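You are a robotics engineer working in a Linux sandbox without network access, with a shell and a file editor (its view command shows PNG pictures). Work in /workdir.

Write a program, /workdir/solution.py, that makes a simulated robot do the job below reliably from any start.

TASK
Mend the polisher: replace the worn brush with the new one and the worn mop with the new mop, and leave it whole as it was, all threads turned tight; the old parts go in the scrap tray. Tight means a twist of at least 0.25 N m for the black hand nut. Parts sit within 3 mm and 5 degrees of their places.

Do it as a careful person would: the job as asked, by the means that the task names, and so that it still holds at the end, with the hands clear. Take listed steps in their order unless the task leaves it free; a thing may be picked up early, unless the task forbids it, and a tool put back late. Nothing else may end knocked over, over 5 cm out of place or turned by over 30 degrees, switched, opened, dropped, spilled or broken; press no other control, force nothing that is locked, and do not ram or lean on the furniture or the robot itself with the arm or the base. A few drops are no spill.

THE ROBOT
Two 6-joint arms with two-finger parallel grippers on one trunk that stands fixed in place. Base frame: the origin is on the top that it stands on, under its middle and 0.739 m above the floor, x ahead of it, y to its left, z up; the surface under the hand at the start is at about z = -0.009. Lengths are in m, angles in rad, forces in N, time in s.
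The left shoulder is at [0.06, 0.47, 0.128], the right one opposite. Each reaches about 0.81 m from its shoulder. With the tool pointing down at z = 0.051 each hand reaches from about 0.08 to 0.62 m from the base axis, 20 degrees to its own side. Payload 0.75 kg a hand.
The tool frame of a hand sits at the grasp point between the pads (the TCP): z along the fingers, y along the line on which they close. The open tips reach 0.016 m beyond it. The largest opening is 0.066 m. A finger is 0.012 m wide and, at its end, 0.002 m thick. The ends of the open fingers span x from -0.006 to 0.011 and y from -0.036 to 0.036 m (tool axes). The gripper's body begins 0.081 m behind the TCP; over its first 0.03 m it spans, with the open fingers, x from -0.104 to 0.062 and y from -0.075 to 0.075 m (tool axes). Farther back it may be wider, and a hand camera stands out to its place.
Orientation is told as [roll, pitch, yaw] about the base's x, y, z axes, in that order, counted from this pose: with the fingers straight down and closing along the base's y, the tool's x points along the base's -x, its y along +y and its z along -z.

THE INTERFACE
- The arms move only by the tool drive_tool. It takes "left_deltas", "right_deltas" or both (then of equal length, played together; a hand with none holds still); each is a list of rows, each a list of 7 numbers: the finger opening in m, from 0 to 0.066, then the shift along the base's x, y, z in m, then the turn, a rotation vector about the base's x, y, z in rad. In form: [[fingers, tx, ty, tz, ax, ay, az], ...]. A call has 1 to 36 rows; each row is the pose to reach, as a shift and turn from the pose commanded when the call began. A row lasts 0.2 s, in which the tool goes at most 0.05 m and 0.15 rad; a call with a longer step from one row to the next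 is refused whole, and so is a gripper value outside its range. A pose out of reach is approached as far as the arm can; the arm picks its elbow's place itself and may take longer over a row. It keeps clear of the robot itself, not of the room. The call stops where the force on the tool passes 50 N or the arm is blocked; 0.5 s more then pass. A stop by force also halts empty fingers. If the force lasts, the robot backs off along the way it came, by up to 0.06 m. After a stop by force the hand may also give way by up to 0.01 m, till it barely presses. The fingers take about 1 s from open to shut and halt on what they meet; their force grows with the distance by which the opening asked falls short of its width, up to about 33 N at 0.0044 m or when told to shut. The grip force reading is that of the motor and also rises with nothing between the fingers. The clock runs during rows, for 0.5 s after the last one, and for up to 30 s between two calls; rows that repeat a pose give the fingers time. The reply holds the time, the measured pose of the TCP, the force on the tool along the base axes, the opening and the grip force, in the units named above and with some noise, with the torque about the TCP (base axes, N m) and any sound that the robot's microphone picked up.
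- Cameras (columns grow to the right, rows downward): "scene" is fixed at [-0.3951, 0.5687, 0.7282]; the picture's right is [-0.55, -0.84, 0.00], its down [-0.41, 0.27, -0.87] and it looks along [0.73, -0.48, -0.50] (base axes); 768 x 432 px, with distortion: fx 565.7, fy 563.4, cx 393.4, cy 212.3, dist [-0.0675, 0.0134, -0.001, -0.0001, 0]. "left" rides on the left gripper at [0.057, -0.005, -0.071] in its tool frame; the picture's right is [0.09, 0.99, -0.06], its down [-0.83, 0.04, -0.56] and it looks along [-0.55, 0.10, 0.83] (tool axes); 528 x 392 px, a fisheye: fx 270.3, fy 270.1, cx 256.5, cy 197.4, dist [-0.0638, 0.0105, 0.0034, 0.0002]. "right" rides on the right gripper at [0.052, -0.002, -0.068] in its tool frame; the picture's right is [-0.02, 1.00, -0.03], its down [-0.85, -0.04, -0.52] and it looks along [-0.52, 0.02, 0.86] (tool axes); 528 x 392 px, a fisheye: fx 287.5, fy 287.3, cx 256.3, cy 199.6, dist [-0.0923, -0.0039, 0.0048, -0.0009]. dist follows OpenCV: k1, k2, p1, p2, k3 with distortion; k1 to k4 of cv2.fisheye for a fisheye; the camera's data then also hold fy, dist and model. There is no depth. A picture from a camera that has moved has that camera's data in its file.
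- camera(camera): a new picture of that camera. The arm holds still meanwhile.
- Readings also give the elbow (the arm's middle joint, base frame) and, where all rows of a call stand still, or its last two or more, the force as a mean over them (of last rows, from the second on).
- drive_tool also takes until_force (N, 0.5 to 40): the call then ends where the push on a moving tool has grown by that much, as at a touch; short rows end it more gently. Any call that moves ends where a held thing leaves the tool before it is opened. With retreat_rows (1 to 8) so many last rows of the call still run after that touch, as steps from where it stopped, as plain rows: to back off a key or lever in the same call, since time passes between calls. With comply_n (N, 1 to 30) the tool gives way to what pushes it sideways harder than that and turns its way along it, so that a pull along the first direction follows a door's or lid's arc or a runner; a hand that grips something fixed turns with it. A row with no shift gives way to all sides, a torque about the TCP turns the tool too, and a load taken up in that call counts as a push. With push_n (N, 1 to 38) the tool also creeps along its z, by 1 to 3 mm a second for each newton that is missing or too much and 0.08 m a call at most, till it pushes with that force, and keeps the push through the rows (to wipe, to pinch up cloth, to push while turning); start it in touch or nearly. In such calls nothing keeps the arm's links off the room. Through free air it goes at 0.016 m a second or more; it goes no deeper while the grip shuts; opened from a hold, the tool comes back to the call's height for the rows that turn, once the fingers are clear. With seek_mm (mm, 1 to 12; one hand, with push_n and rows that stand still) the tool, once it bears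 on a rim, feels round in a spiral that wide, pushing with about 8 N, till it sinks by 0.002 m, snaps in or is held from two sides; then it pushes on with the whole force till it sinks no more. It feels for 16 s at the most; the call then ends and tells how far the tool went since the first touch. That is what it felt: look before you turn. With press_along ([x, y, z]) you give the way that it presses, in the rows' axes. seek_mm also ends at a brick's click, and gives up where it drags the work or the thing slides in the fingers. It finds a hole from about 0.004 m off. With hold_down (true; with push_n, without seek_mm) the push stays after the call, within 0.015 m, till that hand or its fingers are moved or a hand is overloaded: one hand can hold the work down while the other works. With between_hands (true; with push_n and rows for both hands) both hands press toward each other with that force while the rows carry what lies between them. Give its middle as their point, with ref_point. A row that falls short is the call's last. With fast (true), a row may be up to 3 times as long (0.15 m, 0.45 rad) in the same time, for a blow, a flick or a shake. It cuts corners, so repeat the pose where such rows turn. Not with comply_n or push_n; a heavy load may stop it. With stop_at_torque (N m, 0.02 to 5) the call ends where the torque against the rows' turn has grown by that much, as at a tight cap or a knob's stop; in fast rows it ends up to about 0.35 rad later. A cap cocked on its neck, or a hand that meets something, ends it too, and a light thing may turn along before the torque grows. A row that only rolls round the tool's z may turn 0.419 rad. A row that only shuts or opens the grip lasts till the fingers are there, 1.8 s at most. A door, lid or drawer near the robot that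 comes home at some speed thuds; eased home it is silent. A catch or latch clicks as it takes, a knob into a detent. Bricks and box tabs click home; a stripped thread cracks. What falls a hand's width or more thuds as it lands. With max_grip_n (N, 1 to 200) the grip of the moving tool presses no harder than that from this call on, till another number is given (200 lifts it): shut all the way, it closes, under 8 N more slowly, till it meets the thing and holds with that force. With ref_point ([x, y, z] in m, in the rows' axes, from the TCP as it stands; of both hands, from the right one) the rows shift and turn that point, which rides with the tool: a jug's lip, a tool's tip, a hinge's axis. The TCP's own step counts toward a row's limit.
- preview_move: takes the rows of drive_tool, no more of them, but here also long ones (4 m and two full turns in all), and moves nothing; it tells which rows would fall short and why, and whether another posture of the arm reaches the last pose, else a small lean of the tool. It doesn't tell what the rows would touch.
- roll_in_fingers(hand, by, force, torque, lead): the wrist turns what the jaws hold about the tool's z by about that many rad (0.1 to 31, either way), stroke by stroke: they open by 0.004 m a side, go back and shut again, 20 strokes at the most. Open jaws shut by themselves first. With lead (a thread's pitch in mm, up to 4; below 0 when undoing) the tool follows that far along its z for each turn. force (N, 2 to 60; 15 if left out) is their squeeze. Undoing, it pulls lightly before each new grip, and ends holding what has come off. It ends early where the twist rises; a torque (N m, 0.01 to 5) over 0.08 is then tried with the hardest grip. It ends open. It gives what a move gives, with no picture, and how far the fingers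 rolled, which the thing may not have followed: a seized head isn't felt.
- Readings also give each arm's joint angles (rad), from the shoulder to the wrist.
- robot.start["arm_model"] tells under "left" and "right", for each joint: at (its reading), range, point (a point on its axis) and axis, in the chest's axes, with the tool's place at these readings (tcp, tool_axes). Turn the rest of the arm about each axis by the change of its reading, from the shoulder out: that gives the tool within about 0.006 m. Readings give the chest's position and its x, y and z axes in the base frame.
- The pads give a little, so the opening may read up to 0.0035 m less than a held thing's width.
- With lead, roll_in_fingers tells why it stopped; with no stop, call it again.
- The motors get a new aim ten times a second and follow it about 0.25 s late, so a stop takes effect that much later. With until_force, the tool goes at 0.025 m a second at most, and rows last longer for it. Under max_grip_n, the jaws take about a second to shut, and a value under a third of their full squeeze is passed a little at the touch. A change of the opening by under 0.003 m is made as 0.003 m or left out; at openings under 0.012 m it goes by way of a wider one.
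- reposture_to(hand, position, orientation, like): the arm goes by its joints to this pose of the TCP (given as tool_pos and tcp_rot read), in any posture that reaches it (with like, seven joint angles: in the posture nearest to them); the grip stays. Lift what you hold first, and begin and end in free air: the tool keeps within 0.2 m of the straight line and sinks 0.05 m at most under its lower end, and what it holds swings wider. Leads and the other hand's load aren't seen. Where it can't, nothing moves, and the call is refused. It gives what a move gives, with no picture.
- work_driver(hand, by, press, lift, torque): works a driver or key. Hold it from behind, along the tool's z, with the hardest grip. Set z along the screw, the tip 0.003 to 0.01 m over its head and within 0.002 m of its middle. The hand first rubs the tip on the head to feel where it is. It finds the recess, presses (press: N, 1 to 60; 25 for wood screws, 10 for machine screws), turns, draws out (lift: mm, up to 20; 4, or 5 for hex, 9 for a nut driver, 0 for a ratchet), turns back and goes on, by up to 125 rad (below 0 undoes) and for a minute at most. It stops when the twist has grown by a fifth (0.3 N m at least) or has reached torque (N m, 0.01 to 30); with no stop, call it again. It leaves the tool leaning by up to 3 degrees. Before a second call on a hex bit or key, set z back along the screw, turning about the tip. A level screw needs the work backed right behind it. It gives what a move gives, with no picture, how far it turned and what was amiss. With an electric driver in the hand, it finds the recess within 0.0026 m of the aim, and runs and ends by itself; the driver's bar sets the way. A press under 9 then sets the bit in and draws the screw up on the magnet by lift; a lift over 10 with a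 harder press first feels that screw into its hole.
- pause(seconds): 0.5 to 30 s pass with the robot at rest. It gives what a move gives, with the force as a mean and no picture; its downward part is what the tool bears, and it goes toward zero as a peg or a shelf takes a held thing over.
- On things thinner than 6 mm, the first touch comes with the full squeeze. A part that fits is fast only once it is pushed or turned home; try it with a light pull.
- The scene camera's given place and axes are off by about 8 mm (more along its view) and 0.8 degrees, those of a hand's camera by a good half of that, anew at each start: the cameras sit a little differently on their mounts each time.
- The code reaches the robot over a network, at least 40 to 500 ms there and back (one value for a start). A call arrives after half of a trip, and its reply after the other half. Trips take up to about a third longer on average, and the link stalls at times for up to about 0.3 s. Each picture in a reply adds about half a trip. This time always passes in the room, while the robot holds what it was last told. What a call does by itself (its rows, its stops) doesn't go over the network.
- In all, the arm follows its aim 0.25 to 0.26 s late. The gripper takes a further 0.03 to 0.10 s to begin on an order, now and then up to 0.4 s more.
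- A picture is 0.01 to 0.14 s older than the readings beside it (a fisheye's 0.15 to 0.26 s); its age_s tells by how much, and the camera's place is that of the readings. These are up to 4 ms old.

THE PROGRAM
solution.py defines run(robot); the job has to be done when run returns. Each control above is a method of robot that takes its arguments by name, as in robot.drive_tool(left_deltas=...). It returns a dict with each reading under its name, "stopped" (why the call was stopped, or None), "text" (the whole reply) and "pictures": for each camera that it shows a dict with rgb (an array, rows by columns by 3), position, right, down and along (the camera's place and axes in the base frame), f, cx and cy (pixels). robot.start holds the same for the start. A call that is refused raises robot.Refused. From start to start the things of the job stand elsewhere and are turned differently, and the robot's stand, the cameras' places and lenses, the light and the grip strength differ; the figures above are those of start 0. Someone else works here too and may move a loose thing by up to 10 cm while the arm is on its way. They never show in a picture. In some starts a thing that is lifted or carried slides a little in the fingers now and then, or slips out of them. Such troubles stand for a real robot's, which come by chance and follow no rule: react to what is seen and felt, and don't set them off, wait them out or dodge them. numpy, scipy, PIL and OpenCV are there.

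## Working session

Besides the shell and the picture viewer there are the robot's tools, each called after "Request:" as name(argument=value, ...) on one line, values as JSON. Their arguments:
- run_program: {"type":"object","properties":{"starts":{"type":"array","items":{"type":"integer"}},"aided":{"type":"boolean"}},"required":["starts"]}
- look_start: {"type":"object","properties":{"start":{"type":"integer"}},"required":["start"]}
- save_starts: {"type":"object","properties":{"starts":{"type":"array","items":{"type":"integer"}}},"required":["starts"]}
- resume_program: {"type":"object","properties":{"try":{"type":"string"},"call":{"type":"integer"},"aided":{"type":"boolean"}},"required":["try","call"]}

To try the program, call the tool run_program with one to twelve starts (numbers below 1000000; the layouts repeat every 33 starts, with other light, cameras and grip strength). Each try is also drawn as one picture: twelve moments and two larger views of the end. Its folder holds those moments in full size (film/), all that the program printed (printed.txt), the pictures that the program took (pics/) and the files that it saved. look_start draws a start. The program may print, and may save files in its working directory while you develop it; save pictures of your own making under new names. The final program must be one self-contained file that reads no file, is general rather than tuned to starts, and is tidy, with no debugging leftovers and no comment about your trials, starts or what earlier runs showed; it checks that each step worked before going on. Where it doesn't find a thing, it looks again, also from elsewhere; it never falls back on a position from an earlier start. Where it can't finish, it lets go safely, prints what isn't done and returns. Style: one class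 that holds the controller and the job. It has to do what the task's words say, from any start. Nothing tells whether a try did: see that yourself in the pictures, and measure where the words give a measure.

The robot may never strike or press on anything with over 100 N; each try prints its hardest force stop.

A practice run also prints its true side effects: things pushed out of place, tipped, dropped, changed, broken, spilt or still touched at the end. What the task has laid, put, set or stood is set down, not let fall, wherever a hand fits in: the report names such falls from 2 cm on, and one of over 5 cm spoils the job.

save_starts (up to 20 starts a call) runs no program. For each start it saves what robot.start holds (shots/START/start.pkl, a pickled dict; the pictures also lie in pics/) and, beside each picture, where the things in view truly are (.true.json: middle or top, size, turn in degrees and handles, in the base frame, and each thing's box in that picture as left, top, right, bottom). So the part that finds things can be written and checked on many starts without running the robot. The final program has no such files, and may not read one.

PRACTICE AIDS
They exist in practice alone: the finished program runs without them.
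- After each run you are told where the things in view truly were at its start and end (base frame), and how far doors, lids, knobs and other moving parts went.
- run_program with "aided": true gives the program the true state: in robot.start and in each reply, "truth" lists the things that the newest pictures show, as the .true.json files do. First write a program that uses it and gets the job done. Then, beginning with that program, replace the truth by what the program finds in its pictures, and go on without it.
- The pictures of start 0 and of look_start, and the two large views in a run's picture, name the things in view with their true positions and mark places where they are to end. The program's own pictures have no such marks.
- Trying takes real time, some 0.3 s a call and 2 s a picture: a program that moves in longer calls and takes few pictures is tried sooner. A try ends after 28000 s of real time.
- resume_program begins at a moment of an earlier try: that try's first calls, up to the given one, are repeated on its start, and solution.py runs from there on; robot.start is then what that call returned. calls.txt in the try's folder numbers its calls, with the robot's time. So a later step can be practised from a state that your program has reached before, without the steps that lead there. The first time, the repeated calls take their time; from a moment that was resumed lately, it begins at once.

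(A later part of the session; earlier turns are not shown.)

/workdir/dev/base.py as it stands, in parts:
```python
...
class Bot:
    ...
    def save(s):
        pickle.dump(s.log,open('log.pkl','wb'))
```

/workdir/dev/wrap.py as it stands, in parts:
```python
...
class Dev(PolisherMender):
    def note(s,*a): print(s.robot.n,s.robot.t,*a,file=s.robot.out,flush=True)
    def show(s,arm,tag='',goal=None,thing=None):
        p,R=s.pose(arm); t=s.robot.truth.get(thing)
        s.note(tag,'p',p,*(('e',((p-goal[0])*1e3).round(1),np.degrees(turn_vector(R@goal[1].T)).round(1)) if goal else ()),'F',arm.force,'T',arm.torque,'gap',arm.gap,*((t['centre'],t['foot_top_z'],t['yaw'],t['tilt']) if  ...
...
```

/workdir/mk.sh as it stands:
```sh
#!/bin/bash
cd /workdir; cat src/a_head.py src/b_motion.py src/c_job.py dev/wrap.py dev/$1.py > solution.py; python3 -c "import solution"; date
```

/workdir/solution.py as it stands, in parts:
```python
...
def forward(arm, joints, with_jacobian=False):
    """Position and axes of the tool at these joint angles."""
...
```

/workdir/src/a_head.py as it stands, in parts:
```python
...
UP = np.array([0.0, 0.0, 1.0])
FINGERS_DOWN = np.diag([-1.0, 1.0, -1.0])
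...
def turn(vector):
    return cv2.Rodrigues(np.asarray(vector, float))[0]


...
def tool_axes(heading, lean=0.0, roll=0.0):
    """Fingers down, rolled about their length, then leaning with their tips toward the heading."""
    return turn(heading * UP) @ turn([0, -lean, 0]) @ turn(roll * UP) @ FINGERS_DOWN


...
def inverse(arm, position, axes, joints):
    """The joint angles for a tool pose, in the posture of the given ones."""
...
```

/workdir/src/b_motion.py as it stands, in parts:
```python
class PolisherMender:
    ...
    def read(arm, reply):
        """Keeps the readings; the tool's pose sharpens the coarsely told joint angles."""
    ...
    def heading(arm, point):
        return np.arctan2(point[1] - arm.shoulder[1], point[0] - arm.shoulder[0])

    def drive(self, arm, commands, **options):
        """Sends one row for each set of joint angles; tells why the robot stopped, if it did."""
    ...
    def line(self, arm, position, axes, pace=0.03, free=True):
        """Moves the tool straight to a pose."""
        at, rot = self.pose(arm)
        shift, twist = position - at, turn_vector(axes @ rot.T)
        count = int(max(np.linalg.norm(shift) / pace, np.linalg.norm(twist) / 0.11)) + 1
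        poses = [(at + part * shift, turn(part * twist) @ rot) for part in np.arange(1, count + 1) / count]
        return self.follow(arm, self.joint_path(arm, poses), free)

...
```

```bash
cd /workdir && cat runs/009_start5/notes.txt; cat > dev/an1.py <<'EOF'
import sys,pickle; sys.path.insert(0,'/workdir')
from solution import *
np.set_printoptions(precision=1,suppress=True,linewidth=220)
L=pickle.load(open(sys.argv[1]+'/log.pkl','rb')); S=L['state']; prev=None
for i,(side,c,q,F,T,n,rest) in enumerate(S['data']):
    a=S[side]; p,R,J=forward(a,q,True); tau=J.T@np.r_[F,T]
    if side=='right' and int(sys.argv[2])<=i<int(sys.argv[3]): print(i,n,(p*100).round(0),'dq',(q-prev)*1e3 if n<3 else np.sign(q-prev),'slack',(c-q)*1e3,'tau',np.array2string(tau,precision=2))
    prev=q
EOF
python3 dev/an1.py runs/009_start5 61 140 | cut -c1-200
```

```text
154 192.5 t: 192.5
left_tool_pos: [0.2422, 0.4227, 0.3528]
left_tcp_rot: [-0.025, -0.099, -0.183]
left_wrist_force: [1.5, 0.8, -4.8]
left_ft_torque: [-0.12, -0.19, -0.04]
left_finger_gap: 0.066
left_grip_force: 0.1
left_joint angles: [0.236, -0.529, 0.0, 1.635, 0.021, 1.936, 0.059]
left_elbow: [-0.037, 0.4932, 0.4169]
right_tool_pos: [0.2995, -0.2994, 0.2497]
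right_tcp_rot: [-0.005, 0.004, 0.003]
right_wrist_force: [0.9, -0.4, 4.9]
right_ft_torque: [-0.07, 0.22, 0.04]
right_finger_gap: 0.066
right_grip_force: 0.0
right_joint angles: [0.621, -0.209, 0.0, 1.73, -0.002, 1.628, 0.616]
right_elbow: [0.0569, -0.4719, 0.434]
chest position: [0.0002, -0.0001, 0.1281]
chest axes: [[1.0, 0.0, 0.0], [0.0, 1.0, 0.0], [0.0, 0.0, 1.0]]
61 1 [ 25. -15.  36.] dq [ 806.   718.8 -754.1  -20.1  148.2  978.1] slack [ -0.4  -0.  -19.2   0.6   5.3   3.9] tau [-0.3  -0.54 -1.48 -0.13 -0.87 -0.02]
62 40 [ 32. -33.  12.] dq [-1. -1.  1.  1. -1. -1.] slack [  4.1 -10.5  -5.7  -2.2  -4.4  10.9] tau [ 0.02  0.21 -2.93 -0.07 -1.8  -0.04]
63 1 [ 32. -33.  12.] dq [-0.1 -0.2  0.5  0.3 -1.8 -0.1] slack [  4.1 -10.3  -6.2  -2.5  -2.6  11. ] tau [ 0.19 -0.17 -3.14  0.06 -1.68 -0.03]
64 1 [ 31. -32.  12.] dq [ 20.1   6.9  -7.5  17.2  17.2 -19. ] slack [  6.    4.8 -20.7   2.3   2.3   8. ] tau [-0.07  0.53  2.45 -0.15  1.05  0.01]
65 1 [ 31. -32.  12.] dq [ 2.9  0.5 -1.7 -0.1  2.   0.5] slack [  5.1   6.3 -21.    4.4   2.3   5.5] tau [ 0.22  0.43  2.78 -0.03  1.3  -0.04]
66 2 [ 32. -34.  12.] dq [-45.6 -27.2  30.  -32.6 -38.1  32.7] slack [  4.7 -12.5  -5.   -9.   -5.6  18.7] tau [ 0.03  0.01 -2.83  0.06 -1.61 -0.  ]
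67 1 [ 32. -34.  12.] dq [-1.7 -1.6  0.8 -0.8 -0.6 -0.2] slack [  5.4 -11.9  -4.8  -9.2  -6.   19.9] tau [ 0.15  0.07 -2.7   0.14 -1.66  0.01]
68 2 [ 31. -34.  11.] dq [-0.8 24.7  2.7 33.3 33.3  7. ] slack [ 7.1  8.3 -8.5  2.5  5.7 11.9] tau [-0.12 -1.01 -1.   -0.21 -0.24 -0.06]
69 1 [ 31. -34.  11.] dq [-0.3  5.1  1.6  5.5  5.  -0. ] slack [ 5.4  5.2 -8.2 -1.   2.7 13.9] tau [-0.09 -0.84 -1.02 -0.16 -0.3  -0.05]
70 2 [ 32. -33.  12.] dq [ 39.6 -29.  -32.8 -40.5 -36.2 -43.9] slack [ 11.8 -11.8 -21.3  -6.5  -7.1  11.8] tau [-0.49  1.32  1.19 -0.17  0.21  0.07]
71 1 [ 32. -33.  12.] dq [ 1.8 -1.7 -2.9 -4.1 -3.7 -0.2] slack [ 10.9 -11.  -19.4  -3.4  -4.4  11. ] tau [-0.15  1.33  0.48  0.01 -0.24  0.03]
72 2 [ 32. -33.  12.] dq [ 2.1 27.7 -1.  -0.8 39.9 47.9] slack [  7.9   6.3 -17.4  -1.6   0.8   8.1] tau [-0.31  0.31  2.24 -0.08  1.05  0.03]
73 1 [ 32. -33.  12.] dq [ 0.2  1.6 -0.3 -0.4  1.8  0.1] slack [  9.7   6.7 -19.   -3.2   0.9  10. ] tau [-0.26  0.65  2.63 -0.11  1.08  0.02]
74 2 [ 32. -34.  12.] dq [-37.9 -24.1  28.8  39.5 -37.  -41. ] slack [  1.6 -15.1  -1.8   3.3  -8.    5. ] tau [ 0.23 -0.09 -3.03  0.11 -1.66  0.01]
75 1 [ 32. -34.  12.] dq [ 0.4 -3.5  2.6  0.5 -1.   0.1] slack [  0.3 -12.7  -3.4   3.8  -8.    3.9] tau [ 0.   -0.13 -2.82 -0.06 -1.5  -0.03]
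76 1 [ 32. -34.  12.] dq [0. 0. 0. 0. 0. 0.] slack [  0.3 -12.7  -3.4   3.8  -8.    3.9] tau [ 0.06 -0.07 -2.76  0.02 -1.52  0.01]
77 24 [ 14. -20.  10.] dq [ 1.  1.  1. -1. -1. -1.] slack [ 3.  -7.3 -6.1 -5.2 -6.3  4.5] tau [ 0.05 -0.23 -2.5   0.18 -1.28  0.07]
78 1 [ 14. -20.  10.] dq [-0.2  0.1  0.4 -0.1 -0.7 -0.1] slack [ 3.1 -7.4 -6.5 -5.1 -5.7  4.6] tau [-0.06 -0.09 -2.38  0.11 -1.24  0.04]
79 1 [ 13. -21.   9.] dq [ 22.4   4.5  23.8 -21.1  12.5  16.2] slack [ 2.7 10.1 -8.2 -6.1  3.8 10.4] tau [-0.03 -0.96 -1.39  0.07 -0.53  0.04]
80 1 [ 13. -21.   9.] dq [ 2.5  1.1  2.4 -5.1  2.1  6.4] slack [ 2.2 11.  -8.6 -2.9  3.7  6. ] tau [-0.21 -1.   -1.33 -0.09 -0.44 -0.  ]
81 2 [ 14. -20.  10.] dq [-44.6 -26.8 -32.   43.4 -38.5 -46.9] slack [  0.8  -8.2 -22.6  -0.3  -3.8   6.8] tau [ 0.17  1.53  1.2  -0.03  0.06 -0.06]
82 1 [ 14. -20.  10.] dq [ 0.2 -1.3 -1.4  0.3 -1.3  0. ] slack [ -0.4  -7.9 -22.2   0.4  -3.5   5.8] tau [-0.26  1.39  1.06 -0.25 -0.14 -0.02]
83 2 [ 15. -20.  11.] dq [ -2.   -0.1  -1.6 -39.9   0.3  38.2] slack [  2.6  -6.8 -19.6  -4.7  -2.9  12.6] tau [-0.06  1.28  1.13  0.07 -0.23  0.04]
84 1 [ 15. -20.  11.] dq [ 0.1 -0.4 -2.1 -1.3 -0.1  6.9] slack [  0.5  -8.5 -19.5  -5.3  -4.8   7.8] tau [ 0.03  1.8   1.66  0.18 -0.23  0.03]
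85 2 [ 13. -21.   9.] dq [ 42.5  31.6  31.   40.2  39.1 -45. ] slack [ 4.   5.9 -4.5  0.5  2.1  6.8] tau [ 0.03 -0.82 -1.03 -0.08 -0.36 -0.03]
86 1 [ 13. -21.   9.] dq [ 3.4  0.3  3.8  1.7  0.5 -0.1] slack [ 1.6  6.6 -7.3 -0.3  2.7  5.9] tau [ 0.15 -0.9  -1.22  0.03 -0.23 -0.04]
87 2 [ 13. -20.   9.] dq [  1.3   0.3   0.6  -0.5 -38.2  -1.4] slack [-0.7  5.3 -8.9 -0.8 -4.2  8.3] tau [ 0.13 -0.94 -0.93  0.02  0.23 -0.02]
88 1 [ 13. -20.   9.] dq [ 0.1  1.1  0.   0.7 -4.3  0.3] slack [ 1.2  6.1 -6.9  0.5 -1.9  6. ] tau [ 0.1  -0.79 -0.9  -0.03  0.18 -0.05]
89 2 [ 15. -21.  10.] dq [-39.7 -29.4 -31.8 -43.5  40.   49.4] slack [ -5.  -10.5 -21.1  -2.    4.1   2.6] tau [ 0.12  1.54  1.    0.15 -0.55 -0.01]
90 1 [ 15. -21.  10.] dq [-1.8 -1.6 -1.9 -0.6  4.6  0.2] slack [ -4.2  -9.9 -20.2  -2.5   0.5   3.4] tau [ 0.15  1.41  0.91  0.28 -0.58  0.07]
91 1 [ 15. -21.  10.] dq [0. 0. 0. 0. 0. 0.] slack [ -4.2  -9.9 -20.2  -2.5   0.5   3.4] tau [ 0.07  1.38  1.16  0.13 -0.39  0.01]
92 28 [ 25. -30.  32.] dq [-1. -1. -1.  1.  1.  1.] slack [ -0.5  -6.1 -22.2   0.7   5.9  10.7] tau [ 0.22  1.12  1.35  0.08 -0.21 -0.02]
93 1 [ 25. -30.  32.] dq [-0.7 -0.1 -1.7 -0.1  1.8  0.6] slack [  0.2  -6.  -20.5   0.8   4.1  10.1] tau [ 0.1   1.48  1.47  0.03 -0.42  0.04]
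94 1 [ 24. -30.  33.] dq [ 18.2 -21.3   6.8  17.7 -14.1  23.9] slack [ 4.  -6.7 -5.3  5.1 -3.8  8.2] tau [-0.32 -0.06 -2.63 -0.28 -1.33  0.05]
95 1 [ 24. -29.  33.] dq [ 4.9  0.2  0.4 -0.1 -0.3  5. ] slack [ 1.1 -8.9 -3.7  7.1 -5.4  5.3] tau [-0.19  0.01 -2.25 -0.21 -1.11 -0.01]
96 2 [ 25. -31.  33.] dq [-44.3  29.8 -28.3 -34.   39.3 -41.7] slack [ -0.6   7.3 -21.5  -4.8   1.2   1. ] tau [ 0.13  0.32  2.43  0.15  0.99 -0.04]
97 1 [ 26. -31.  33.] dq [-5.1  2.  -1.2 -0.4  1.2 -5.1] slack [  3.5   6.2 -21.2  -5.4   1.    5.1] tau [0.09 0.48 2.36 0.12 1.   0.01]
98 2 [ 26. -31.  32.] dq [ -0.3   0.8  27.   -0.3 -38.4   0.2] slack [ 4.8  4.4 -3.3 -4.1 -5.5  6. ] tau [-0.05 -0.92 -1.17  0.01  0.18 -0.02]
99 1 [ 26. -30.  32.] dq [ 0.   0.1  5.3  0.  -5.2  0.1] slack [ 2.8  6.2 -6.6 -6.2 -2.3  3.9] tau [ 0.   -0.71 -1.11  0.03  0.1   0.01]
100 2 [ 24. -30.  33.] dq [ 44.5 -31.8 -35.   33.3  43.9  43.6] slack [  4.3  -8.  -17.6   6.5  -0.2   6.3] tau [-0.26  1.44  1.54 -0.31 -0.33 -0.  ]
101 1 [ 24. -30.  34.] dq [ 1.7  0.3 -1.5 -0.1  1.6  1.9] slack [  3.6  -9.3 -17.1   7.6  -0.8   5.4] tau [-0.11  1.34  1.34 -0.16 -0.36  0.03]
102 2 [ 24. -30.  32.] dq [-1.6 28.6 31.3  7.1 -0.  -4.2] slack [ 4.2  7.2 -3.4 -0.4 -1.8  8.6] tau [-0.01 -1.02 -1.17  0.03  0.09  0.01]
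103 1 [ 24. -30.  32.] dq [ 1.1  1.2  2.3 -0.1 -0.3  0.5] slack [ 5.   8.  -3.7  1.7  0.5 10.1] tau [-0.27 -0.83 -1.24 -0.19 -0.17 -0.01]
104 2 [ 26. -31.  34.] dq [-41.8 -30.8 -31.7 -39.7 -41.5 -42. ] slack [  0.9  -7.2 -18.   -4.6  -4.    6.1] tau [ 0.26  1.28  1.21  0.27  0.11 -0.03]
105 1 [ 26. -31.  33.] dq [ 0.3  0.2 -0.1 -1.9 -1.8 -0.2] slack [ -0.4  -8.4 -19.   -3.7  -3.3   5.3] tau [ 0.15  1.32  1.35  0.17  0.22 -0.02]
106 1 [ 26. -31.  33.] dq [0. 0. 0. 0. 0. 0.] slack [ -0.4  -8.4 -19.   -3.7  -3.3   5.3] tau [ 0.17  1.15  1.09  0.21  0.17 -0.01]
107 18 [33. -8. 27.] dq [ 1.  1. -1.  1. -1.  1.] slack [ -0.6   8.5 -34.6   3.1   6.1   9.2] tau [0.16 1.04 3.62 0.01 2.85 0.02]
108 1 [33. -8. 27.] dq [-0.3  2.7 -3.8  3.   0.   0.6] slack [ -0.3   5.8 -30.8   0.1   6.    8.6] tau [-0.25  1.23  3.75 -0.16  2.77  0.02]
109 1 [33. -9. 28.] dq [-19.8  -0.4 -18.   16.9  17.6 -13.9] slack [ -2.5 -15.8 -34.8   5.2  10.5   0.5] tau [-0.21  2.49  1.26 -0.18 -0.38 -0.02]
110 1 [33. -9. 28.] dq [-0.7  0.5 -8.2  1.8  5.5 -2.3] slack [ -3.8 -18.3 -28.6   5.3   7.    0.8] tau [ 0.38  2.45  1.49  0.1  -0.18  0.03]
111 2 [33. -7. 26.] dq [ 39.2  19.4  33.2 -36.5 -44.3  40. ] slack [  3.1   8.3 -15.8  -4.1   5.3   6.7] tau [ 0.09 -1.9  -1.46  0.1  -0.12 -0.04]
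112 1 [33. -8. 26.] dq [ 0.2  0.3  7.1 -2.9 -2.8  0.2] slack [  3.9   9.  -21.9  -2.3   7.    7.5] tau [-0.13 -1.03 -0.74  0.04 -0.02  0.02]
113 1 [33. -8. 26.] dq [ 0.4  1.6 -0.2 -0.9 -0.2  0.1] slack [  2.5   6.5 -22.7  -0.4   8.2   6.4] tau [-0.12 -0.09  0.95  0.04  0.8  -0.01]
114 1 [33. -8. 26.] dq [0. 0. 0. 0. 0. 0.] slack [  4.5   8.5 -20.7  -2.4   6.2   8.4] tau [-0.32 -0.76  0.13 -0.07  0.54 -0.02]
115 2 [33. -9. 28.] dq [-38.4 -19.4 -34.8  36.7  42.5 -39. ] slack [ -3.1 -18.2 -31.9   7.    9.7   1.4] tau [ 0.3   2.29  1.14  0.04 -0.38  0.02]
116 1 [33. -9. 28.] dq [ 0.3  0.6 -3.4  1.6  2.2  0.3] slack [ -4.4 -19.7 -29.5   6.3   8.5   0.1] tau [ 0.03  2.42  1.4  -0.09 -0.23  0.01]
117 2 [34. -8. 26.] dq [ -4.3  21.2  26.7   4.9 -35.6  35.5] slack [  0.9   4.  -11.2   0.4  -0.9   9.6] tau [-0.12 -1.32 -0.93 -0.03  0.04 -0.01]
118 1 [34. -8. 26.] dq [ 0.1  2.1  3.   1.  -4.2  5.1] slack [ -1.2   3.9 -12.2   1.5   1.3   6.5] tau [ 0.03 -2.14 -1.78 -0.06 -0.27  0.03]
119 2 [32. -8. 28.] dq [ 42.5 -20.3 -32.8 -41.4  42.3 -41.9] slack [  2.3 -21.7 -25.5  -3.1   5.    2.4] tau [ 0.24  2.48  1.32  0.19 -0.33  0.02]
120 1 [32. -8. 28.] dq [-0.3 -0.5 -2.  -0.8  1.9 -0.3] slack [  3.6 -22.2 -24.5  -3.3   4.1   1.8] tau [ 0.12  2.43  1.36  0.16 -0.29  0.01]
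121 1 [32. -8. 28.] dq [0. 0. 0. 0. 0. 0.] slack [  3.6 -22.2 -24.5  -3.3   4.1   1.8] tau [-0.4   2.77  1.47 -0.07 -0.35  0.06]
122 35 [35. -0. 27.] dq [ 1.  1. -1.  1. -1. -1.] slack [  3.8   6.  -27.6  -1.9  -0.3  -1.5] tau [-0.08  0.37  2.3  -0.12  2.11 -0.03]
123 1 [35. -0. 27.] dq [0. 0. 0. 0. 0. 0.] slack [  3.8   6.  -27.6  -1.9  -0.3  -1.5] tau [ 0.05  0.39  2.21 -0.05  2.02 -0.05]
124 1 [35. -1. 27.] dq [-17.   -0.4  17.6  17.3   7.1 -24. ] slack [ -1.2 -15.6 -23.2   2.9  14.6   0.4] tau [ 0.11 -0.96 -4.12 -0.01 -3.49 -0.01]
125 1 [35. -1. 26.] dq [-0.1  0.4  4.   2.6  1.7 -2.4] slack [ -3.1 -18.  -25.2   2.2  14.9   0.8] tau [-0.1  -0.26 -3.82 -0.07 -3.52  0.  ]
126 2 [35.  1. 27.] dq [ 40.1  24.5 -41.8 -35.3 -28.6  38.6] slack [  2.8   3.5 -29.3  -8.5  -2.5   8.2] tau [ 0.19  1.23  3.73  0.15  3.05 -0.  ]
127 1 [35.  1. 27.] dq [-0.3  0.9 -2.1 -2.3 -0.3 -0.3] slack [  4.1   3.5 -28.2  -7.3  -3.2   9.4] tau [-0.78  1.91  4.48 -0.17  3.43  0.04]
128 2 [34.  0. 27.] dq [ 0.1  0.2  0.  -2.7 31.8  0.5] slack [  3.    2.3 -27.2  -3.5  10.    7.9] tau [-0.42  0.8   2.87 -0.03  2.19  0.02]
129 1 [34.  0. 27.] dq [-0.1 -0.2  0.1 -0.   0.1 -0.1] slack [  5.1   4.4 -29.4  -5.5  11.9  10. ] tau [-0.44 -1.67 -1.93 -0.12 -0.88  0.03]
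130 2 [36. -0. 27.] dq [-39.9 -17.7  28.7  38.2 -31.3 -36.1] slack [ -0.9 -23.9 -12.1   2.3  -2.8   0. ] tau [ 0.65 -0.56 -4.05  0.17 -3.39 -0.01]
131 1 [36. -0. 27.] dq [ 0.1  0.   0.   1.5  0.  -2.1] slack [ -2.  -24.9 -11.1   1.8  -3.8   1.1] tau [-0.67  0.42 -2.61 -0.29 -2.64 -0.02]
132 2 [36. -1. 28.] dq [ -0.3  -2.6 -32.5 -36.9  43.1  -2.6] slack [ -0.7 -21.3 -23.6  -6.3  -1.9   4.7] tau [-0.44  3.13  1.85 -0.06  0.07  0.02]
133 1 [36. -1. 28.] dq [-2.9 -3.3 -1.7  0.3 -7.  -3.1] slack [  0.2 -19.9 -23.9  -8.6   7.    5.8] tau [-0.3  -0.85 -4.33 -0.03 -3.59  0.04]
134 2 [34.  1. 25.] dq [ 46.5  18.4  53.   36.8 -48.5  41.6] slack [ -0.3   7.7 -30.9   0.6   9.5  10.2] tau [-0.    0.23  1.81 -0.08  1.43 -0.  ]
135 1 [34.  1. 25.] dq [ 0.1  3.6 -0.2  2.1  3.6  0.2] slack [  0.6   5.1 -29.7  -0.5   4.9  10.9] tau [ 0.14  0.94  3.18 -0.01  2.37 -0.  ]
136 1 [34.  1. 25.] dq [0. 0. 0. 0. 0. 0.] slack [  0.6   5.1 -29.7  -0.5   4.9  10.9] tau [-0.16  1.06  3.31 -0.15  2.42 -0.04]
137 19 [ 30. -30.  30.] dq [-1. -1.  1. -1.  1. -1.] slack [  5.6 -11.6  -0.9  -6.1  -1.7   8.3] tau [ 0.13 -0.11 -2.68  0.12 -1.96  0.03]
138 1 [ 30. -30.  30.] dq [ 0.1  0.4  0.5 -0.4  0.5 -0. ] slack [  5.5 -12.   -1.4  -5.7  -2.1   8.4] tau [ 0.11 -0.22 -3.03  0.07 -2.11  0.05]
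139 1 [ 29. -31.  30.] dq [ 17.  -24.   23.4 -21.4  20.4 -21.4] slack [ 10.5 -10.   -2.9  -6.3  -0.6   7.8] tau [-0.21  0.15 -2.19 -0.03 -1.73  0.01]
```

```bash
cd /workdir && cat > dev/x3.py <<'EOF'
def experiment(m):
    rng=np.random.default_rng(1); a=m.right; m.data=[]
    def rep(p,R):
        r=m.robot.reposture_to(hand='right',position=list(map(float,p)),orientation=list(map(float,Rotation.from_matrix(R@FINGERS_DOWN).as_euler('xyz'))))
        m.read(a,r); m.show(a,'rep',(p,R)); a.command=inverse(a,p,R,a.joints)
        m.data.append((a.side,a.command.copy(),a.joints.copy(),a.force,a.torque,9,0))
    def go(q,n=None,rest=0):
        n=n or int(np.abs(q-a.command).max()/.035)+1
        m.drive(a,[a.command+(q-a.command)*k/n for k in range(1,n+1)]+[q]*rest)
        m.data.append((a.side,a.command.copy(),a.joints.copy(),a.force,a.torque,n,rest))
    m.line(m.left,np.array([.25,.42,.35]),tool_axes(-.25,.1))
    for p in ([.3,-.3,.3],[.25,-.2,.3],[.33,-.08,.28],[.331,-.08,.28],[.331,-.081,.28],[.33,-.08,.27]):
        p=np.array(p); rep(p,tool_axes(m.heading(a,p),.2)); go(a.command)
    for s,n in ((1,45),(-1,60)):
        for k in range(n): go(a.command+s*.0007*np.array([1,-1,-1,1,1,1]))
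EOF
./mk.sh x3
```

```text
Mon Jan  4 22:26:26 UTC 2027
```

Request:
run_program(starts=[6], aided=true)

```text
start 6: the program ran to its end; ended at 100 s after 118 calls; force stops 0; side effects: none; picture: runs/010_start6/film.png
truly, at the start (base frame, m): black disc brush middle [0.317, -0.058, 0.096], turned -91.0 degrees; new brush middle [0.27, 0.15, 0.016], turned 8.0 degrees; new mop middle [0.285, 0.412, 0.006], turned -17.0 degrees; steel flange middle [0.317, -0.058, 0.18], turned -91.0 degrees; black hand nut middle [0.317, -0.058, 0.195], turned 66.0 degrees; worn brush middle [0.317, -0.058, 0.129], turned -91.0 degrees; worn mop middle [0.317, -0.058, 0.16], turned -91.0 degrees; scrap top [0.316, -0.313, 0.004], turned 89.0 degrees; shoe polisher middle [0.317, -0.058, 0.1], turned -91.0 degrees; polisher work board middle [0.304, -0.038, -0.004], turned -90.0 degrees; scrap tray middle [0.316, -0.313, 0.015], turned 89.0 degrees; polisher leaflet middle [0.566, 0.221, 0.124], turned -91.0 degrees
truly, at the end (base frame, m): black disc brush middle [0.317, -0.058, 0.096], turned -91.0 degrees; new brush middle [0.27, 0.15, 0.016], turned 8.0 degrees; new mop middle [0.285, 0.412, 0.006], turned -17.0 degrees; steel flange middle [0.317, -0.058, 0.18], turned -91.0 degrees; black hand nut middle [0.317, -0.058, 0.195], turned 66.0 degrees; worn brush middle [0.317, -0.058, 0.129], turned -91.0 degrees; worn mop middle [0.317, -0.058, 0.16], turned -91.0 degrees; scrap top [0.316, -0.313, 0.004], turned 89.0 degrees; shoe polisher middle [0.317, -0.058, 0.1], turned -91.0 degrees; polisher work board middle [0.304, -0.038, -0.004], turned -90.0 degrees; scrap tray middle [0.316, -0.313, 0.015], turned 89.0 degrees; polisher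 leaflet middle [0.566, 0.221, 0.124], turned -91.0 degrees
```

```bash
cd /workdir && cat runs/010_start6/notes.txt; cat > dev/an2.py <<'EOF'
import sys,pickle; sys.path.insert(0,'/workdir')
from solution import *
from PIL import Image,ImageDraw
np.set_printoptions(precision=1,suppress=True,linewidth=220)
L=pickle.load(open(sys.argv[1]+'/log.pkl','rb')); S=L['state']; D=S['data']
for i in range(0,12,2): print((D[i][1]-D[i][2])*1e3,(D[i+1][2]-D[i][2])*1e3)
C=np.array([d[1] for d in D[11:]]); Q=np.array([d[2] for d in D[11:]])
im=Image.new('RGB',(1200,800),'white'); d=ImageDraw.Draw(im)
for j in range(6):
    ox,oy=(j%3)*400,(j//3)*400; c=(C[:,j]-C[:,j].mean())*1e3; q=(Q[:,j]-C[:,j].mean())*1e3
    for g in range(-25,26,5): d.line([ox+200+g*8,oy,ox+200+g*8,oy+400],fill='#ddd'); d.line([ox,oy+200+g*8,ox+400,oy+200+g*8],fill='#ddd')
    d.line([ox,oy+400,ox+400,oy],fill='gray')
    P=[(ox+200+a*8,oy+200-b*8) for a,b in zip(c,q)]; d.line(P,fill='blue')
    for x,y in P: d.ellipse([x-1.5,y-1.5,x+1.5,y+1.5],fill='red')
im.save('m1.png')
EOF
python3 dev/an2.py runs/010_start6
```

```text
2 4.8 rep p [ 0.301  -0.2978  0.2949] e [ 1.   2.2 -5.1] [-0.7  1.   0.2] F [5.2 5.2 5.8] T [-0.16  0.26 -0.01] gap 0.066
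4 6.8 rep p [ 0.249  -0.203   0.2934] e [-1.  -3.  -6.6] [-0.9  0.7 -0.1] F [-4.1 -6.1 -5.4] T [-0.23  0.19  0.01] gap 0.066
6 9.0 rep p [ 0.3304 -0.0816  0.2726] e [ 0.4 -1.6 -7.4] [-0.8  0.5 -0.2] F [ -7.3 -10.8  -8.6] T [ 0.18 -0.26 -0.05] gap 0.066
8 10.6 rep p [ 0.3306 -0.0811  0.2722] e [-0.4 -1.1 -7.8] [-0.7  0.6  0. ] F [-6.7 -9.6 -6. ] T [ 0.1  -0.19 -0.04] gap 0.066
10 12.2 rep p [ 0.3308 -0.0805  0.2725] e [-0.2  0.5 -7.5] [-0.7  0.6  0.1] F [-4.5 -6.7 -4.7] T [ 0.13 -0.23 -0.04] gap 0.066
12 13.9 rep p [ 0.3318 -0.0794  0.2623] e [ 1.8  0.6 -7.7] [-0.8  0.7 -0.1] F [5.  7.3 6.9] T [-0.31  0.11 -0.04] gap 0.066
[ -4.2 -17.8   1.    0.   -5.4  -0.5] [-0.9 -1.1  1.1  0.2  0.  -1.9]
[  3.    0.8 -20.6  -0.3  -0.3   0.9] [-0.1  1.9 -3.3 -0.  -0.4 -0.1]
[  2.6  -1.6 -21.    0.    6.3  -0.6] [-0.2  1.4 -2.3  1.5 -0.4 -0.6]
[  1.3  -1.2 -22.8  -1.6   7.6   1. ] [-0.1  1.5 -2.8 -0.   0.  -0. ]
[ -0.2  -6.2 -14.6  -1.6   5.7   1.9] [0. 0. 0. 0. 0. 0.]
[  3.3 -15.6  -0.4  -2.2  -3.1   1.2] [ 0.   0.1  0.4 -0.  -0.6 -0. ]
```

View /workdir/m1.png

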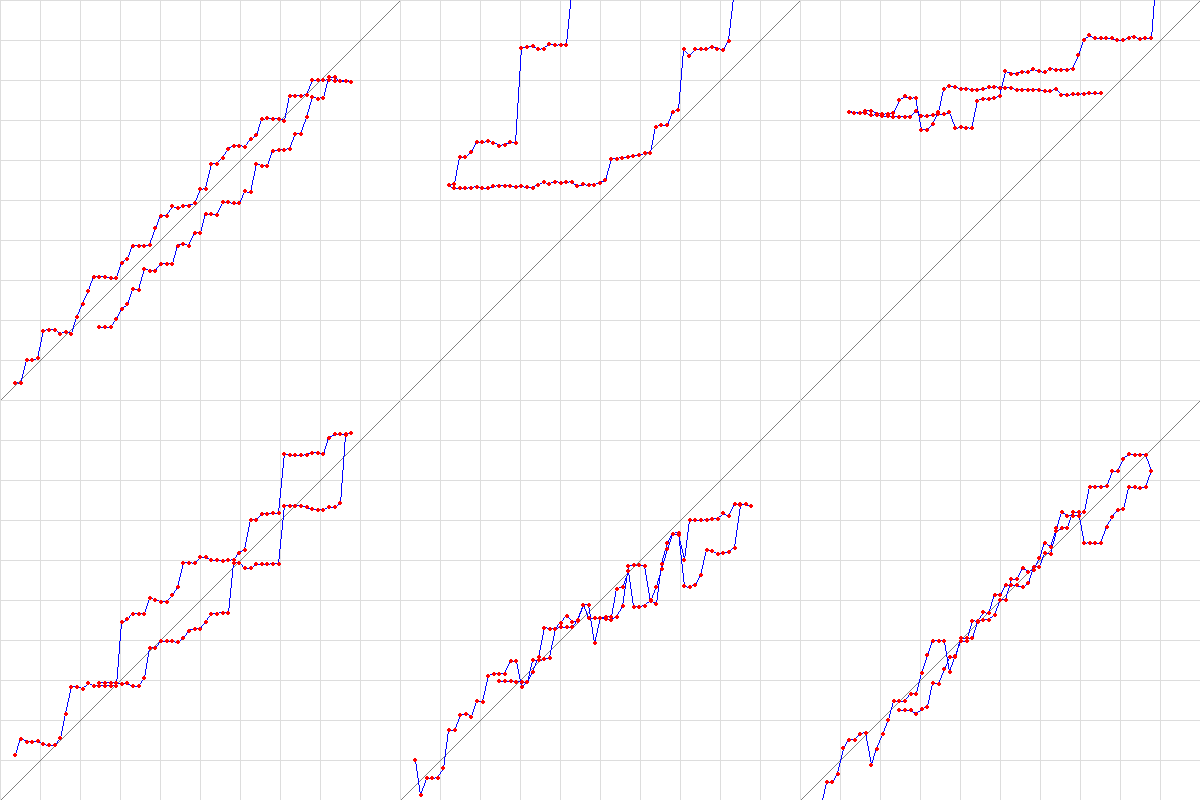

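```bash
cd /workdir && cat > dev/an3.py <<'EOF'
import sys,pickle; sys.path.insert(0,'/workdir')
from solution import *
np.set_printoptions(precision=1,suppress=True,linewidth=220)
L=pickle.load(open(sys.argv[1]+'/log.pkl','rb')); S=L['state']; D=S['data']; a=S['right']
f=lambda v:' '.join('%5.1f'%x if abs(x)>.55 else '    .' for x in v)
for i in range(12,len(D),1):
    if i>80: break
    print(i,f((D[i][2]-D[i-1][2])*1e3),'|',f((D[i][1]-D[i][2])*1e3),'|',((forward(a,D[i][2])[0]-forward(a,D[i-1][2])[0])*1e3), L['log'][i+1][3]['right_joint angles'] if i<30 else '')
print((forward(a,D[13][1])[0]-forward(a,D[12][1])[0])*1e3)
EOF
python3 dev/an3.py runs/010_start6
```

```text
12     .     .     .     .     .     . |   4.0 -16.5  -1.4  -1.5  -1.7   1.9 | [0. 0. 0.] [0.962, 0.304, 0.0, 1.058, 0.002, 1.599, -0.002]
13     .     .     .     .     .     . |   4.7 -17.2  -2.1  -0.8  -1.0   2.6 | [0. 0. 0.] [0.962, 0.304, 0.0, 1.058, 0.002, 1.599, -0.002]
14   1.0     .     .     .     .     . |   4.4 -17.9  -2.8     .     .   3.7 | [-0.4  0.3 -0. ] [0.963, 0.304, 0.0, 1.058, 0.002, 1.599, -0.002]
15   1.2     .     .     .     .   0.6 |   3.9 -18.6  -3.5   0.8     .   3.9 | [-0.4  0.3 -0. ] [0.965, 0.304, 0.0, 1.058, 0.002, 1.599, -0.002]
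16   0.6     .     .     .     .     . |   3.9 -19.4  -4.1   1.3   1.2   4.3 | [-0.3  0.2 -0. ] [0.965, 0.304, 0.0, 1.058, 0.002, 1.599, -0.002]
17   1.9     .     .     .   1.3   2.9 |   2.8 -20.2  -4.7   2.4   0.6   2.0 | [-0.8  0.3 -0.1] [0.967, 0.304, 0.0, 1.058, 0.002, 1.6, 0.002]
18     .     .     .     .   1.8     . |   3.5 -20.6  -5.5   3.1     .   2.8 | [-0.2 -0.3  0. ] [0.967, 0.304, 0.0, 1.058, 0.002, 1.602, 0.002]
19   2.6     .   0.7   1.1   3.7   1.8 |   1.6 -21.2  -6.9   2.7  -3.5   1.6 | [-1.7  0.1 -0.3] [0.969, 0.304, 0.0, 1.059, 0.003, 1.606, 0.003]
20     .     .     .   3.8     .   1.4 |   2.5 -21.4  -7.3     .  -2.7   0.9 | [-0.5  0.4  0.3] [0.969, 0.304, 0.0, 1.059, 0.007, 1.606, 0.005]
21     .     .     .     .     .     . |   3.2 -22.1  -8.0     .  -2.0   1.6 | [0. 0. 0.] [0.969, 0.304, 0.0, 1.059, 0.007, 1.606, 0.005]
22   0.9     .     .   0.8     .   2.4 |   3.1 -23.1  -8.9     .  -1.5     . | [-0.5  0.3 -0.2] [0.97, 0.304, 0.0, 1.059, 0.007, 1.606, 0.007]
23     .     .     .     .     .     . |   3.8 -23.8  -9.6   1.0  -0.8   0.6 | [0. 0. 0.] [0.97, 0.304, 0.0, 1.059, 0.007, 1.606, 0.007]
24     .     .     .     .     .     . |   4.5 -24.5 -10.3   1.7     .   1.3 | [0. 0. 0.] [0.97, 0.304, 0.0, 1.059, 0.007, 1.606, 0.007]
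25   2.2     .     .     .   0.9   2.1 |   2.9 -25.3 -11.0   2.5     .     . | [-1.   0.4 -0.1] [0.972, 0.304, 0.0, 1.059, 0.007, 1.607, 0.009]
26     .     .     .     .   1.9   1.1 |   3.4 -26.1 -11.7   2.7  -1.5  -0.6 | [-0.4 -0.2 -0.1] [0.972, 0.304, 0.0, 1.059, 0.007, 1.609, 0.01]
27     .     .     .   1.0  -1.7     . |   4.3 -26.5 -12.6   2.4   0.9     . | [0.1 0.3 0.1] [0.972, 0.304, 0.0, 1.059, 0.009, 1.607, 0.01]
28   1.6     .     .     .     .   2.3 |   3.4 -27.1 -13.4   2.9   1.6  -1.4 | [-0.7  0.4  0. ] [0.974, 0.304, 0.0, 1.059, 0.009, 1.607, 0.012]
29     .     .     .     .     .     . |   4.1 -27.8 -14.1   3.6   2.3  -0.7 | [0. 0. 0.] [0.974, 0.304, 0.0, 1.059, 0.009, 1.607, 0.012]
30   2.3  -1.7     .   0.9     .   1.2 |   2.5 -26.8 -14.9   3.4   2.8  -1.1 | [-1.2  0.5  0.8] 
31     .     .     .   1.0     .     . |   3.2 -27.5 -15.5   3.2   3.5     . | [-0.1  0.1 -0. ] 
32     .     .     .     .   3.5     . |   3.9 -28.3 -16.0   3.9   0.7     . | [-0.3 -0.6 -0.1] 
33   1.5     .     .     .     .     . |   3.1 -28.8 -16.6   4.4   1.2   1.2 | [-0.7  0.4  0.1] 
34     .     .     .     .   2.0     . |   3.8 -29.5 -17.3   5.1     .   1.4 | [-0.2 -0.3 -0.1] 
35     .  -6.5     .   6.3  -4.4   2.0 |   4.6 -23.6 -18.1     .   5.0     . | [-1.   0.6  3.2] 
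36     .     .     .     .     .     . |   5.3 -24.3 -18.8     .   5.7   0.8 | [0. 0. 0.] 
37   1.5     .     .  -0.7     .   1.7 |   4.6 -25.0 -19.7   1.6   6.4     . | [-0.5  0.3 -0. ] 
38     .     .     .     .   0.7     . |   5.3 -25.8 -20.6   2.3   6.4     . | [-0.1 -0.1 -0.2] 
39   3.6  -0.6     .     .     .   2.8 |   2.5 -26.0 -20.9   2.6   7.5  -1.6 | [-1.4  1.   0.4] 
40     .     .  -2.9     .   5.1     . |   3.4 -26.6 -18.7   3.3   3.2  -1.3 | [-0.2 -0.6  0.8] 
41     .     .  -1.4     .   2.6     . |   4.1 -27.6 -17.9   3.9   1.2  -0.6 | [-0.2 -0.2  0.2] 
42   1.9     .  -0.8     .   1.1   1.9 |   2.9 -28.3 -17.8   4.6   0.8  -1.8 | [-0.8  0.4  0.3] 
43     .     .     .     .     .     . |   3.6 -28.9 -18.6   5.3   1.4  -1.2 | [-0. -0.  0.] 
44     . -11.9   4.0   7.3  -6.7  -3.9 |   4.2 -17.7 -23.3  -1.2   8.8   3.4 | [-1.7  0.1  4.6] 
45     .     .     .     .     .     . |   4.8 -18.4 -23.9  -0.6   9.6   4.1 | [-0.  0. -0.] 
46   1.9     .     .     .     .     . |   3.6 -18.8 -24.9     .  10.0   4.8 | [-0.8  0.4  0. ] 
47     .     .     .     .   1.2     . |   4.3 -19.4 -25.1   0.9   9.5   5.5 | [-0.1 -0.2  0.2] 
48   2.0     .  -1.7     .   3.2   2.0 |   3.0 -20.5 -24.1   1.7   7.0   4.2 | [-1.   0.2  0.3] 
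49   2.5     .     .     .     .   1.3 |   1.1 -21.4 -24.8   2.7   7.9   3.6 | [-0.9  0.7 -0.1] 
50     .     .     .     .     .   0.9 |   2.1 -22.0 -25.4   3.5   8.9   3.4 | [ 0.1 -0.   0.1] 
51     .     .     .     .     .     . |   2.7 -22.6 -26.2   4.1   9.6   4.1 | [-0.1  0.   0. ] 
52   2.6  -1.2     .     .     .   2.8 |   0.8 -22.1 -27.3   4.5  10.1   2.0 | [-1.2  0.5  0.4] 
53     .  -0.7     .     .     .     . |   1.5 -22.1 -28.0   5.2  10.3   2.7 | [-0.1 -0.2  0.3] 
54     .     .     .     .   5.3     . |   2.7 -22.9 -28.4   5.4   5.7   3.5 | [-0.4 -0.9 -0.1] 
55     .  -3.3     .   8.5     .     . |   3.4 -20.3 -29.1  -2.4   6.2   4.0 | [-1.7  0.5  1.6] 
56     .     .     .     .     .   2.0 |   4.1 -20.8 -29.9  -2.0   7.2   2.8 | [-0.   0.   0.1] 
57     .     .     .     .     .   2.0 |   3.3 -19.7 -29.1  -2.5   6.3     . | [-0.1 -0.1  0.2] 
58     .     .     .     .     .     . |   2.6 -19.0 -28.4  -3.2   5.6  -0.6 | [0. 0. 0.] 
59     .     .     .     .     .     . |   1.9 -18.3 -27.7  -3.9   4.9  -1.3 | [0. 0. 0.] 
60     .     .     .     .  -1.5     . |   1.1 -17.7 -26.7  -4.1   5.6  -2.1 | [0.2 0.3 0.1] 
61     .     .     .  -2.0     .  -0.6 |     . -17.1 -26.1  -2.8   4.6  -2.2 | [ 0.4 -0.3 -0.1] 
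62     .     .     .     .  -0.7  -1.5 |     . -16.2 -25.2  -3.7   4.5  -1.4 | [0.  0.1 0.2] 
63     .     .     .     .     .     . |  -1.0 -15.5 -24.5  -4.4   3.8  -2.1 | [0. 0. 0.] 
64  -1.8     .     .     .     .  -1.9 |     . -15.1 -23.8  -4.8   3.3  -0.9 | [ 0.8 -0.4 -0.1] 
65     .     .     .     .     .     . |     . -14.4 -23.0  -5.5   2.7  -1.6 | [ 0.1 -0.  -0. ] 
66     .     .     .     .     .     . |  -1.1 -13.7 -22.3  -6.2   2.0  -2.3 | [0. 0. 0.] 
67     .     .     .     .     .     . |  -1.8 -13.0 -21.6  -6.9   1.3  -3.0 | [0. 0. 0.] 
68  -3.1     .   0.7     .  -4.9  -3.1 |   0.6 -12.1 -21.6  -7.8   5.5     . | [ 1.7 -0.1  0.1] 
69     .     .     .  -7.5   3.1     . |     . -11.5 -20.4  -1.0   1.7  -0.7 | [ 0.9 -1.2 -0. ] 
70     .     .     .     .     .     . |  -1.0 -10.7 -19.6  -1.7   0.9  -1.4 | [-0.  -0.   0.1] 
71     .     .     .     .  -1.9     . |  -1.8  -9.9 -19.1  -2.4   2.1  -2.1 | [0.2 0.3 0.1] 
72     .     .     .     .  -2.5     . |  -2.4  -9.6 -18.4  -3.0   3.9  -3.2 | [ 0.3  0.4 -0.1] 
73  -2.0     .     .  -0.8  -2.2  -2.0 |  -1.1  -9.2 -17.7  -3.0   5.4  -1.9 | [ 1.2 -0.2 -0.1] 
74     .     .     .     .  -1.8  -2.3 |  -1.3  -8.4 -17.3  -3.7   6.5     . | [0.4 0.1 0.1] 
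75  -0.9     .  -2.0  -3.7   4.5     . |  -1.0  -7.9 -14.6  -0.7   1.3  -1.6 | [ 0.7 -1.1  0.4] 
76     .     .     .     .     .  -1.9 |  -1.8  -7.1 -14.0  -1.0   0.6     . | [ 0. -0.  0.] 
77     .     .     .  -0.9     .  -1.5 |  -2.6  -6.4 -13.3  -0.8     .     . | [ 0.1 -0.1 -0. ] 
78     .     .     .     .     .     . |  -2.9  -5.8 -12.5  -1.4  -0.8     . | [ 0.2 -0.1 -0. ] 
79  -1.1  -0.6   3.4     .  -5.1     . |  -2.5  -4.5 -15.2  -2.1   3.6  -1.1 | [ 0.7  0.1 -0.7] 
80  -0.7     .     .     .  -1.4  -1.4 |  -2.4  -4.1 -14.8  -2.8   4.2     . | [ 0.4  0.  -0.1] 
[-0.5  0.1  0.5]
```

```bash
cd /workdir && cat > dev/x4.py <<'EOF'
def experiment(m):
    rng=np.random.default_rng(1); a=m.right; m.data=[]
    def rep(p,R):
        r=m.robot.reposture_to(hand='right',position=list(map(float,p)),orientation=list(map(float,Rotation.from_matrix(R@FINGERS_DOWN).as_euler('xyz'))))
        m.read(a,r); a.command=inverse(a,p,R,a.joints)
    m.line(m.left,np.array([.25,.42,.35]),tool_axes(-.25,.1))
    p=np.array([.34,-.06,.26]); h=m.heading(a,p); R=tool_axes(h,.2); H=turn(h*UP)
    rep(p+.02*UP,R)
    for name,seq in (('diag',[np.array([-6,-6,12])*k for k in (1,1,.66,.33,0,0)]),('vert20',[UP*k for k in (20,20,15,10,5,0,0)]),('vertfast',[UP*k for k in (20,20,0,0,0)]),
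                     ('side+vert',[np.array(k) for k in ([0,-8,20],[0,0,20],[0,0,15],[0,0,10],[0,0,5],[0,0,0],[0,0,0])]),('slow',[UP*k for k in (20,20,16,12,8,6,4,3,2,1,0,0)])):
        for jit in (0,1):
            E=[]
            for k in range(6):
                g=p+jit*rng.uniform(-1,1,3)*[.001,.001,.003]
                m.drive(a,[inverse(a,g+H@s*1e-3,R,a.command) for s in seq]); E.append(H.T@(forward(a,a.joints)[0]-g)*1e3)
            E=np.array(E); m.note(name,jit,'mean',E[1:].mean(0).round(2),'sd',E[1:].std(0).round(2),'rad',E[:,0].round(1),'tan',E[:,1].round(1),'z',E[:,2].round(1))
    g=p+.02*UP
    for step in (.002,.004):
        m.drive(a,[inverse(a,g+.02*UP,R,a.command)]*2); E=[]
        for z in np.arange(0,.0241,step):
            m.drive(a,[inverse(a,g-z*UP,R,a.command)]*2); E.append(H.T@(forward(a,a.joints)[0]-g+z*UP)*1e3)
        m.note('steps',np.array(E).T.round(1))
EOF
./mk.sh x4
```

```text
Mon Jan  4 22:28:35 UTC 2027
```

Request:
run_program(starts=[6], aided=true)

```text
start 6: the program ran to its end; ended at 152 s after 84 calls; force stops 0; side effects: none; picture: runs/011_start6/film.png
truly, at the start (base frame, m): black disc brush middle [0.317, -0.058, 0.096], turned -91.0 degrees; new brush middle [0.27, 0.15, 0.016], turned 8.0 degrees; new mop middle [0.285, 0.412, 0.006], turned -17.0 degrees; steel flange middle [0.317, -0.058, 0.18], turned -91.0 degrees; black hand nut middle [0.317, -0.058, 0.195], turned 66.0 degrees; worn brush middle [0.317, -0.058, 0.129], turned -91.0 degrees; worn mop middle [0.317, -0.058, 0.16], turned -91.0 degrees; scrap top [0.316, -0.313, 0.004], turned 89.0 degrees; shoe polisher middle [0.317, -0.058, 0.1], turned -91.0 degrees; polisher work board middle [0.304, -0.038, -0.004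], turned -90.0 degrees; scrap tray middle [0.316, -0.313, 0.015], turned 89.0 degrees; polisher leaflet middle [0.566, 0.221, 0.124], turned -91.0 degrees
truly, at the end (base frame, m): black disc brush middle [0.317, -0.058, 0.096], turned -91.0 degrees; new brush middle [0.27, 0.15, 0.016], turned 8.0 degrees; new mop middle [0.285, 0.412, 0.006], turned -17.0 degrees; steel flange middle [0.317, -0.058, 0.18], turned -91.0 degrees; black hand nut middle [0.317, -0.058, 0.195], turned 66.0 degrees; worn brush middle [0.317, -0.058, 0.129], turned -91.0 degrees; worn mop middle [0.317, -0.058, 0.16], turned -91.0 degrees; scrap top [0.316, -0.313, 0.004], turned 89.0 degrees; shoe polisher middle [0.317, -0.058, 0.1], turned -91.0 degrees; polisher work board middle [0.304, -0.038, -0.004], turned -90.0 degrees; scrap tray middle [0.316, -0.313, 0.015], turned 89.0 degrees; polisher leaflet middle [0.566, 0.221, 0.124], turned -91.0 degrees
```

```bash
cd /workdir && cat runs/011_start6/notes.txt
```

```text
8 15.2 diag 0 mean [ 0.38 -1.8  -7.73] sd [0.28 0.61 1.57] rad [ 1.4  0.7 -0.1  0.3  0.5  0.6] tan [-1.6 -0.9 -2.6 -1.9 -2.3 -1.4] z [-11.5 -10.   -8.5  -5.6  -8.2  -6.4]
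14 26.1 diag 1 mean [ 0.18 -1.73 -7.74] sd [0.22 0.81 2.04] rad [ 0.8  0.2 -0.2  0.1  0.5  0.2] tan [-2.  -0.8 -1.9 -2.2 -2.9 -0.8] z [ -7.3  -5.3  -7.7 -11.   -8.7  -6. ]
20 38.1 vert20 0 mean [  2.79  -0.75 -15.3 ] sd [0.16 0.05 1.17] rad [3.5 2.6 2.6 2.8 3.  2.9] tan [-0.7 -0.8 -0.7 -0.8 -0.7 -0.7] z [-15.8 -17.3 -15.3 -14.2 -14.1 -15.6]
26 50.1 vert20 1 mean [  2.77  -0.63 -14.93] sd [0.49 0.58 1.5 ] rad [2.9 2.3 2.7 2.7 3.7 2.5] tan [-0.8 -0.6 -0.6 -1.  -1.4  0.4] z [-16.  -12.3 -15.8 -14.1 -16.2 -16.1]
32 59.7 vertfast 0 mean [  3.22  -1.02 -14.67] sd [0.35 0.22 2.16] rad [2.6 2.7 3.8 3.3 3.3 3.1] tan [-0.8 -0.8 -0.7 -1.1 -1.2 -1.3] z [-15.9 -15.4 -10.7 -15.9 -17.  -14.4]
38 69.3 vertfast 1 mean [  2.75  -0.52 -15.07] sd [0.66 0.58 1.2 ] rad [3.6 3.6 2.2 2.3 3.5 2.1] tan [-0.6 -1.3 -1.   0.   0.2 -0.5] z [-14.3 -15.6 -16.6 -15.2 -12.9 -15.1]
44 81.4 side+vert 0 mean [  2.42  -1.09 -16.35] sd [0.21 0.53 1.08] rad [2.3 2.5 2.5 2.1 2.3 2.7] tan [-1.4 -1.3 -2.  -0.8 -0.6 -0.7] z [-14.8 -15.1 -15.3 -18.  -16.9 -16.4]
50 93.4 side+vert 1 mean [  2.8   -1.12 -15.24] sd [0.56 0.43 1.8 ] rad [2.8 2.9 2.8 2.9 3.6 1.9] tan [-2.1 -1.  -1.4 -1.4 -0.3 -1.4] z [-17.1 -12.3 -14.4 -17.1 -17.1 -15.3]
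56 111.5 slow 0 mean [  2.56  -0.71 -13.95] sd [0.16 0.1  1.64] rad [1.7 2.5 2.6 2.3 2.7 2.7] tan [-0.9 -0.7 -0.9 -0.7 -0.7 -0.6] z [-13.3 -11.5 -12.8 -15.9 -15.5 -14.1]
62 129.5 slow 1 mean [  2.65  -0.8  -15.52] sd [0.25 0.28 1.27] rad [2.5 2.2 2.9 2.9 2.6 2.6] tan [-0.4 -0.8 -1.3 -0.6 -0.5 -0.8] z [-13.2 -16.1 -15.2 -16.3 -16.8 -13.2]
76 143.5 steps [[  3.7   3.8   3.8   3.6   3.1   3.3   3.9   3.3   3.8   2.9   3.    3.1   3.4]
 [  0.8   0.7   0.6   0.7   0.7   0.5   0.7   0.5   0.6   0.7   0.8   0.6   0.6]
 [-14.6 -15.2 -15.  -16.2 -15.7 -16.3 -17.2 -16.7 -16.4 -16.1 -17.  -16.7 -17.2]]
84 151.5 steps [[  3.1   2.8   3.1   3.2   3.3   2.4   2.5]
 [  0.6   0.6   0.6   0.6   0.7   0.4   0.6]
 [-16.8 -16.  -16.  -16.  -16.8 -16.7 -16.3]]
```

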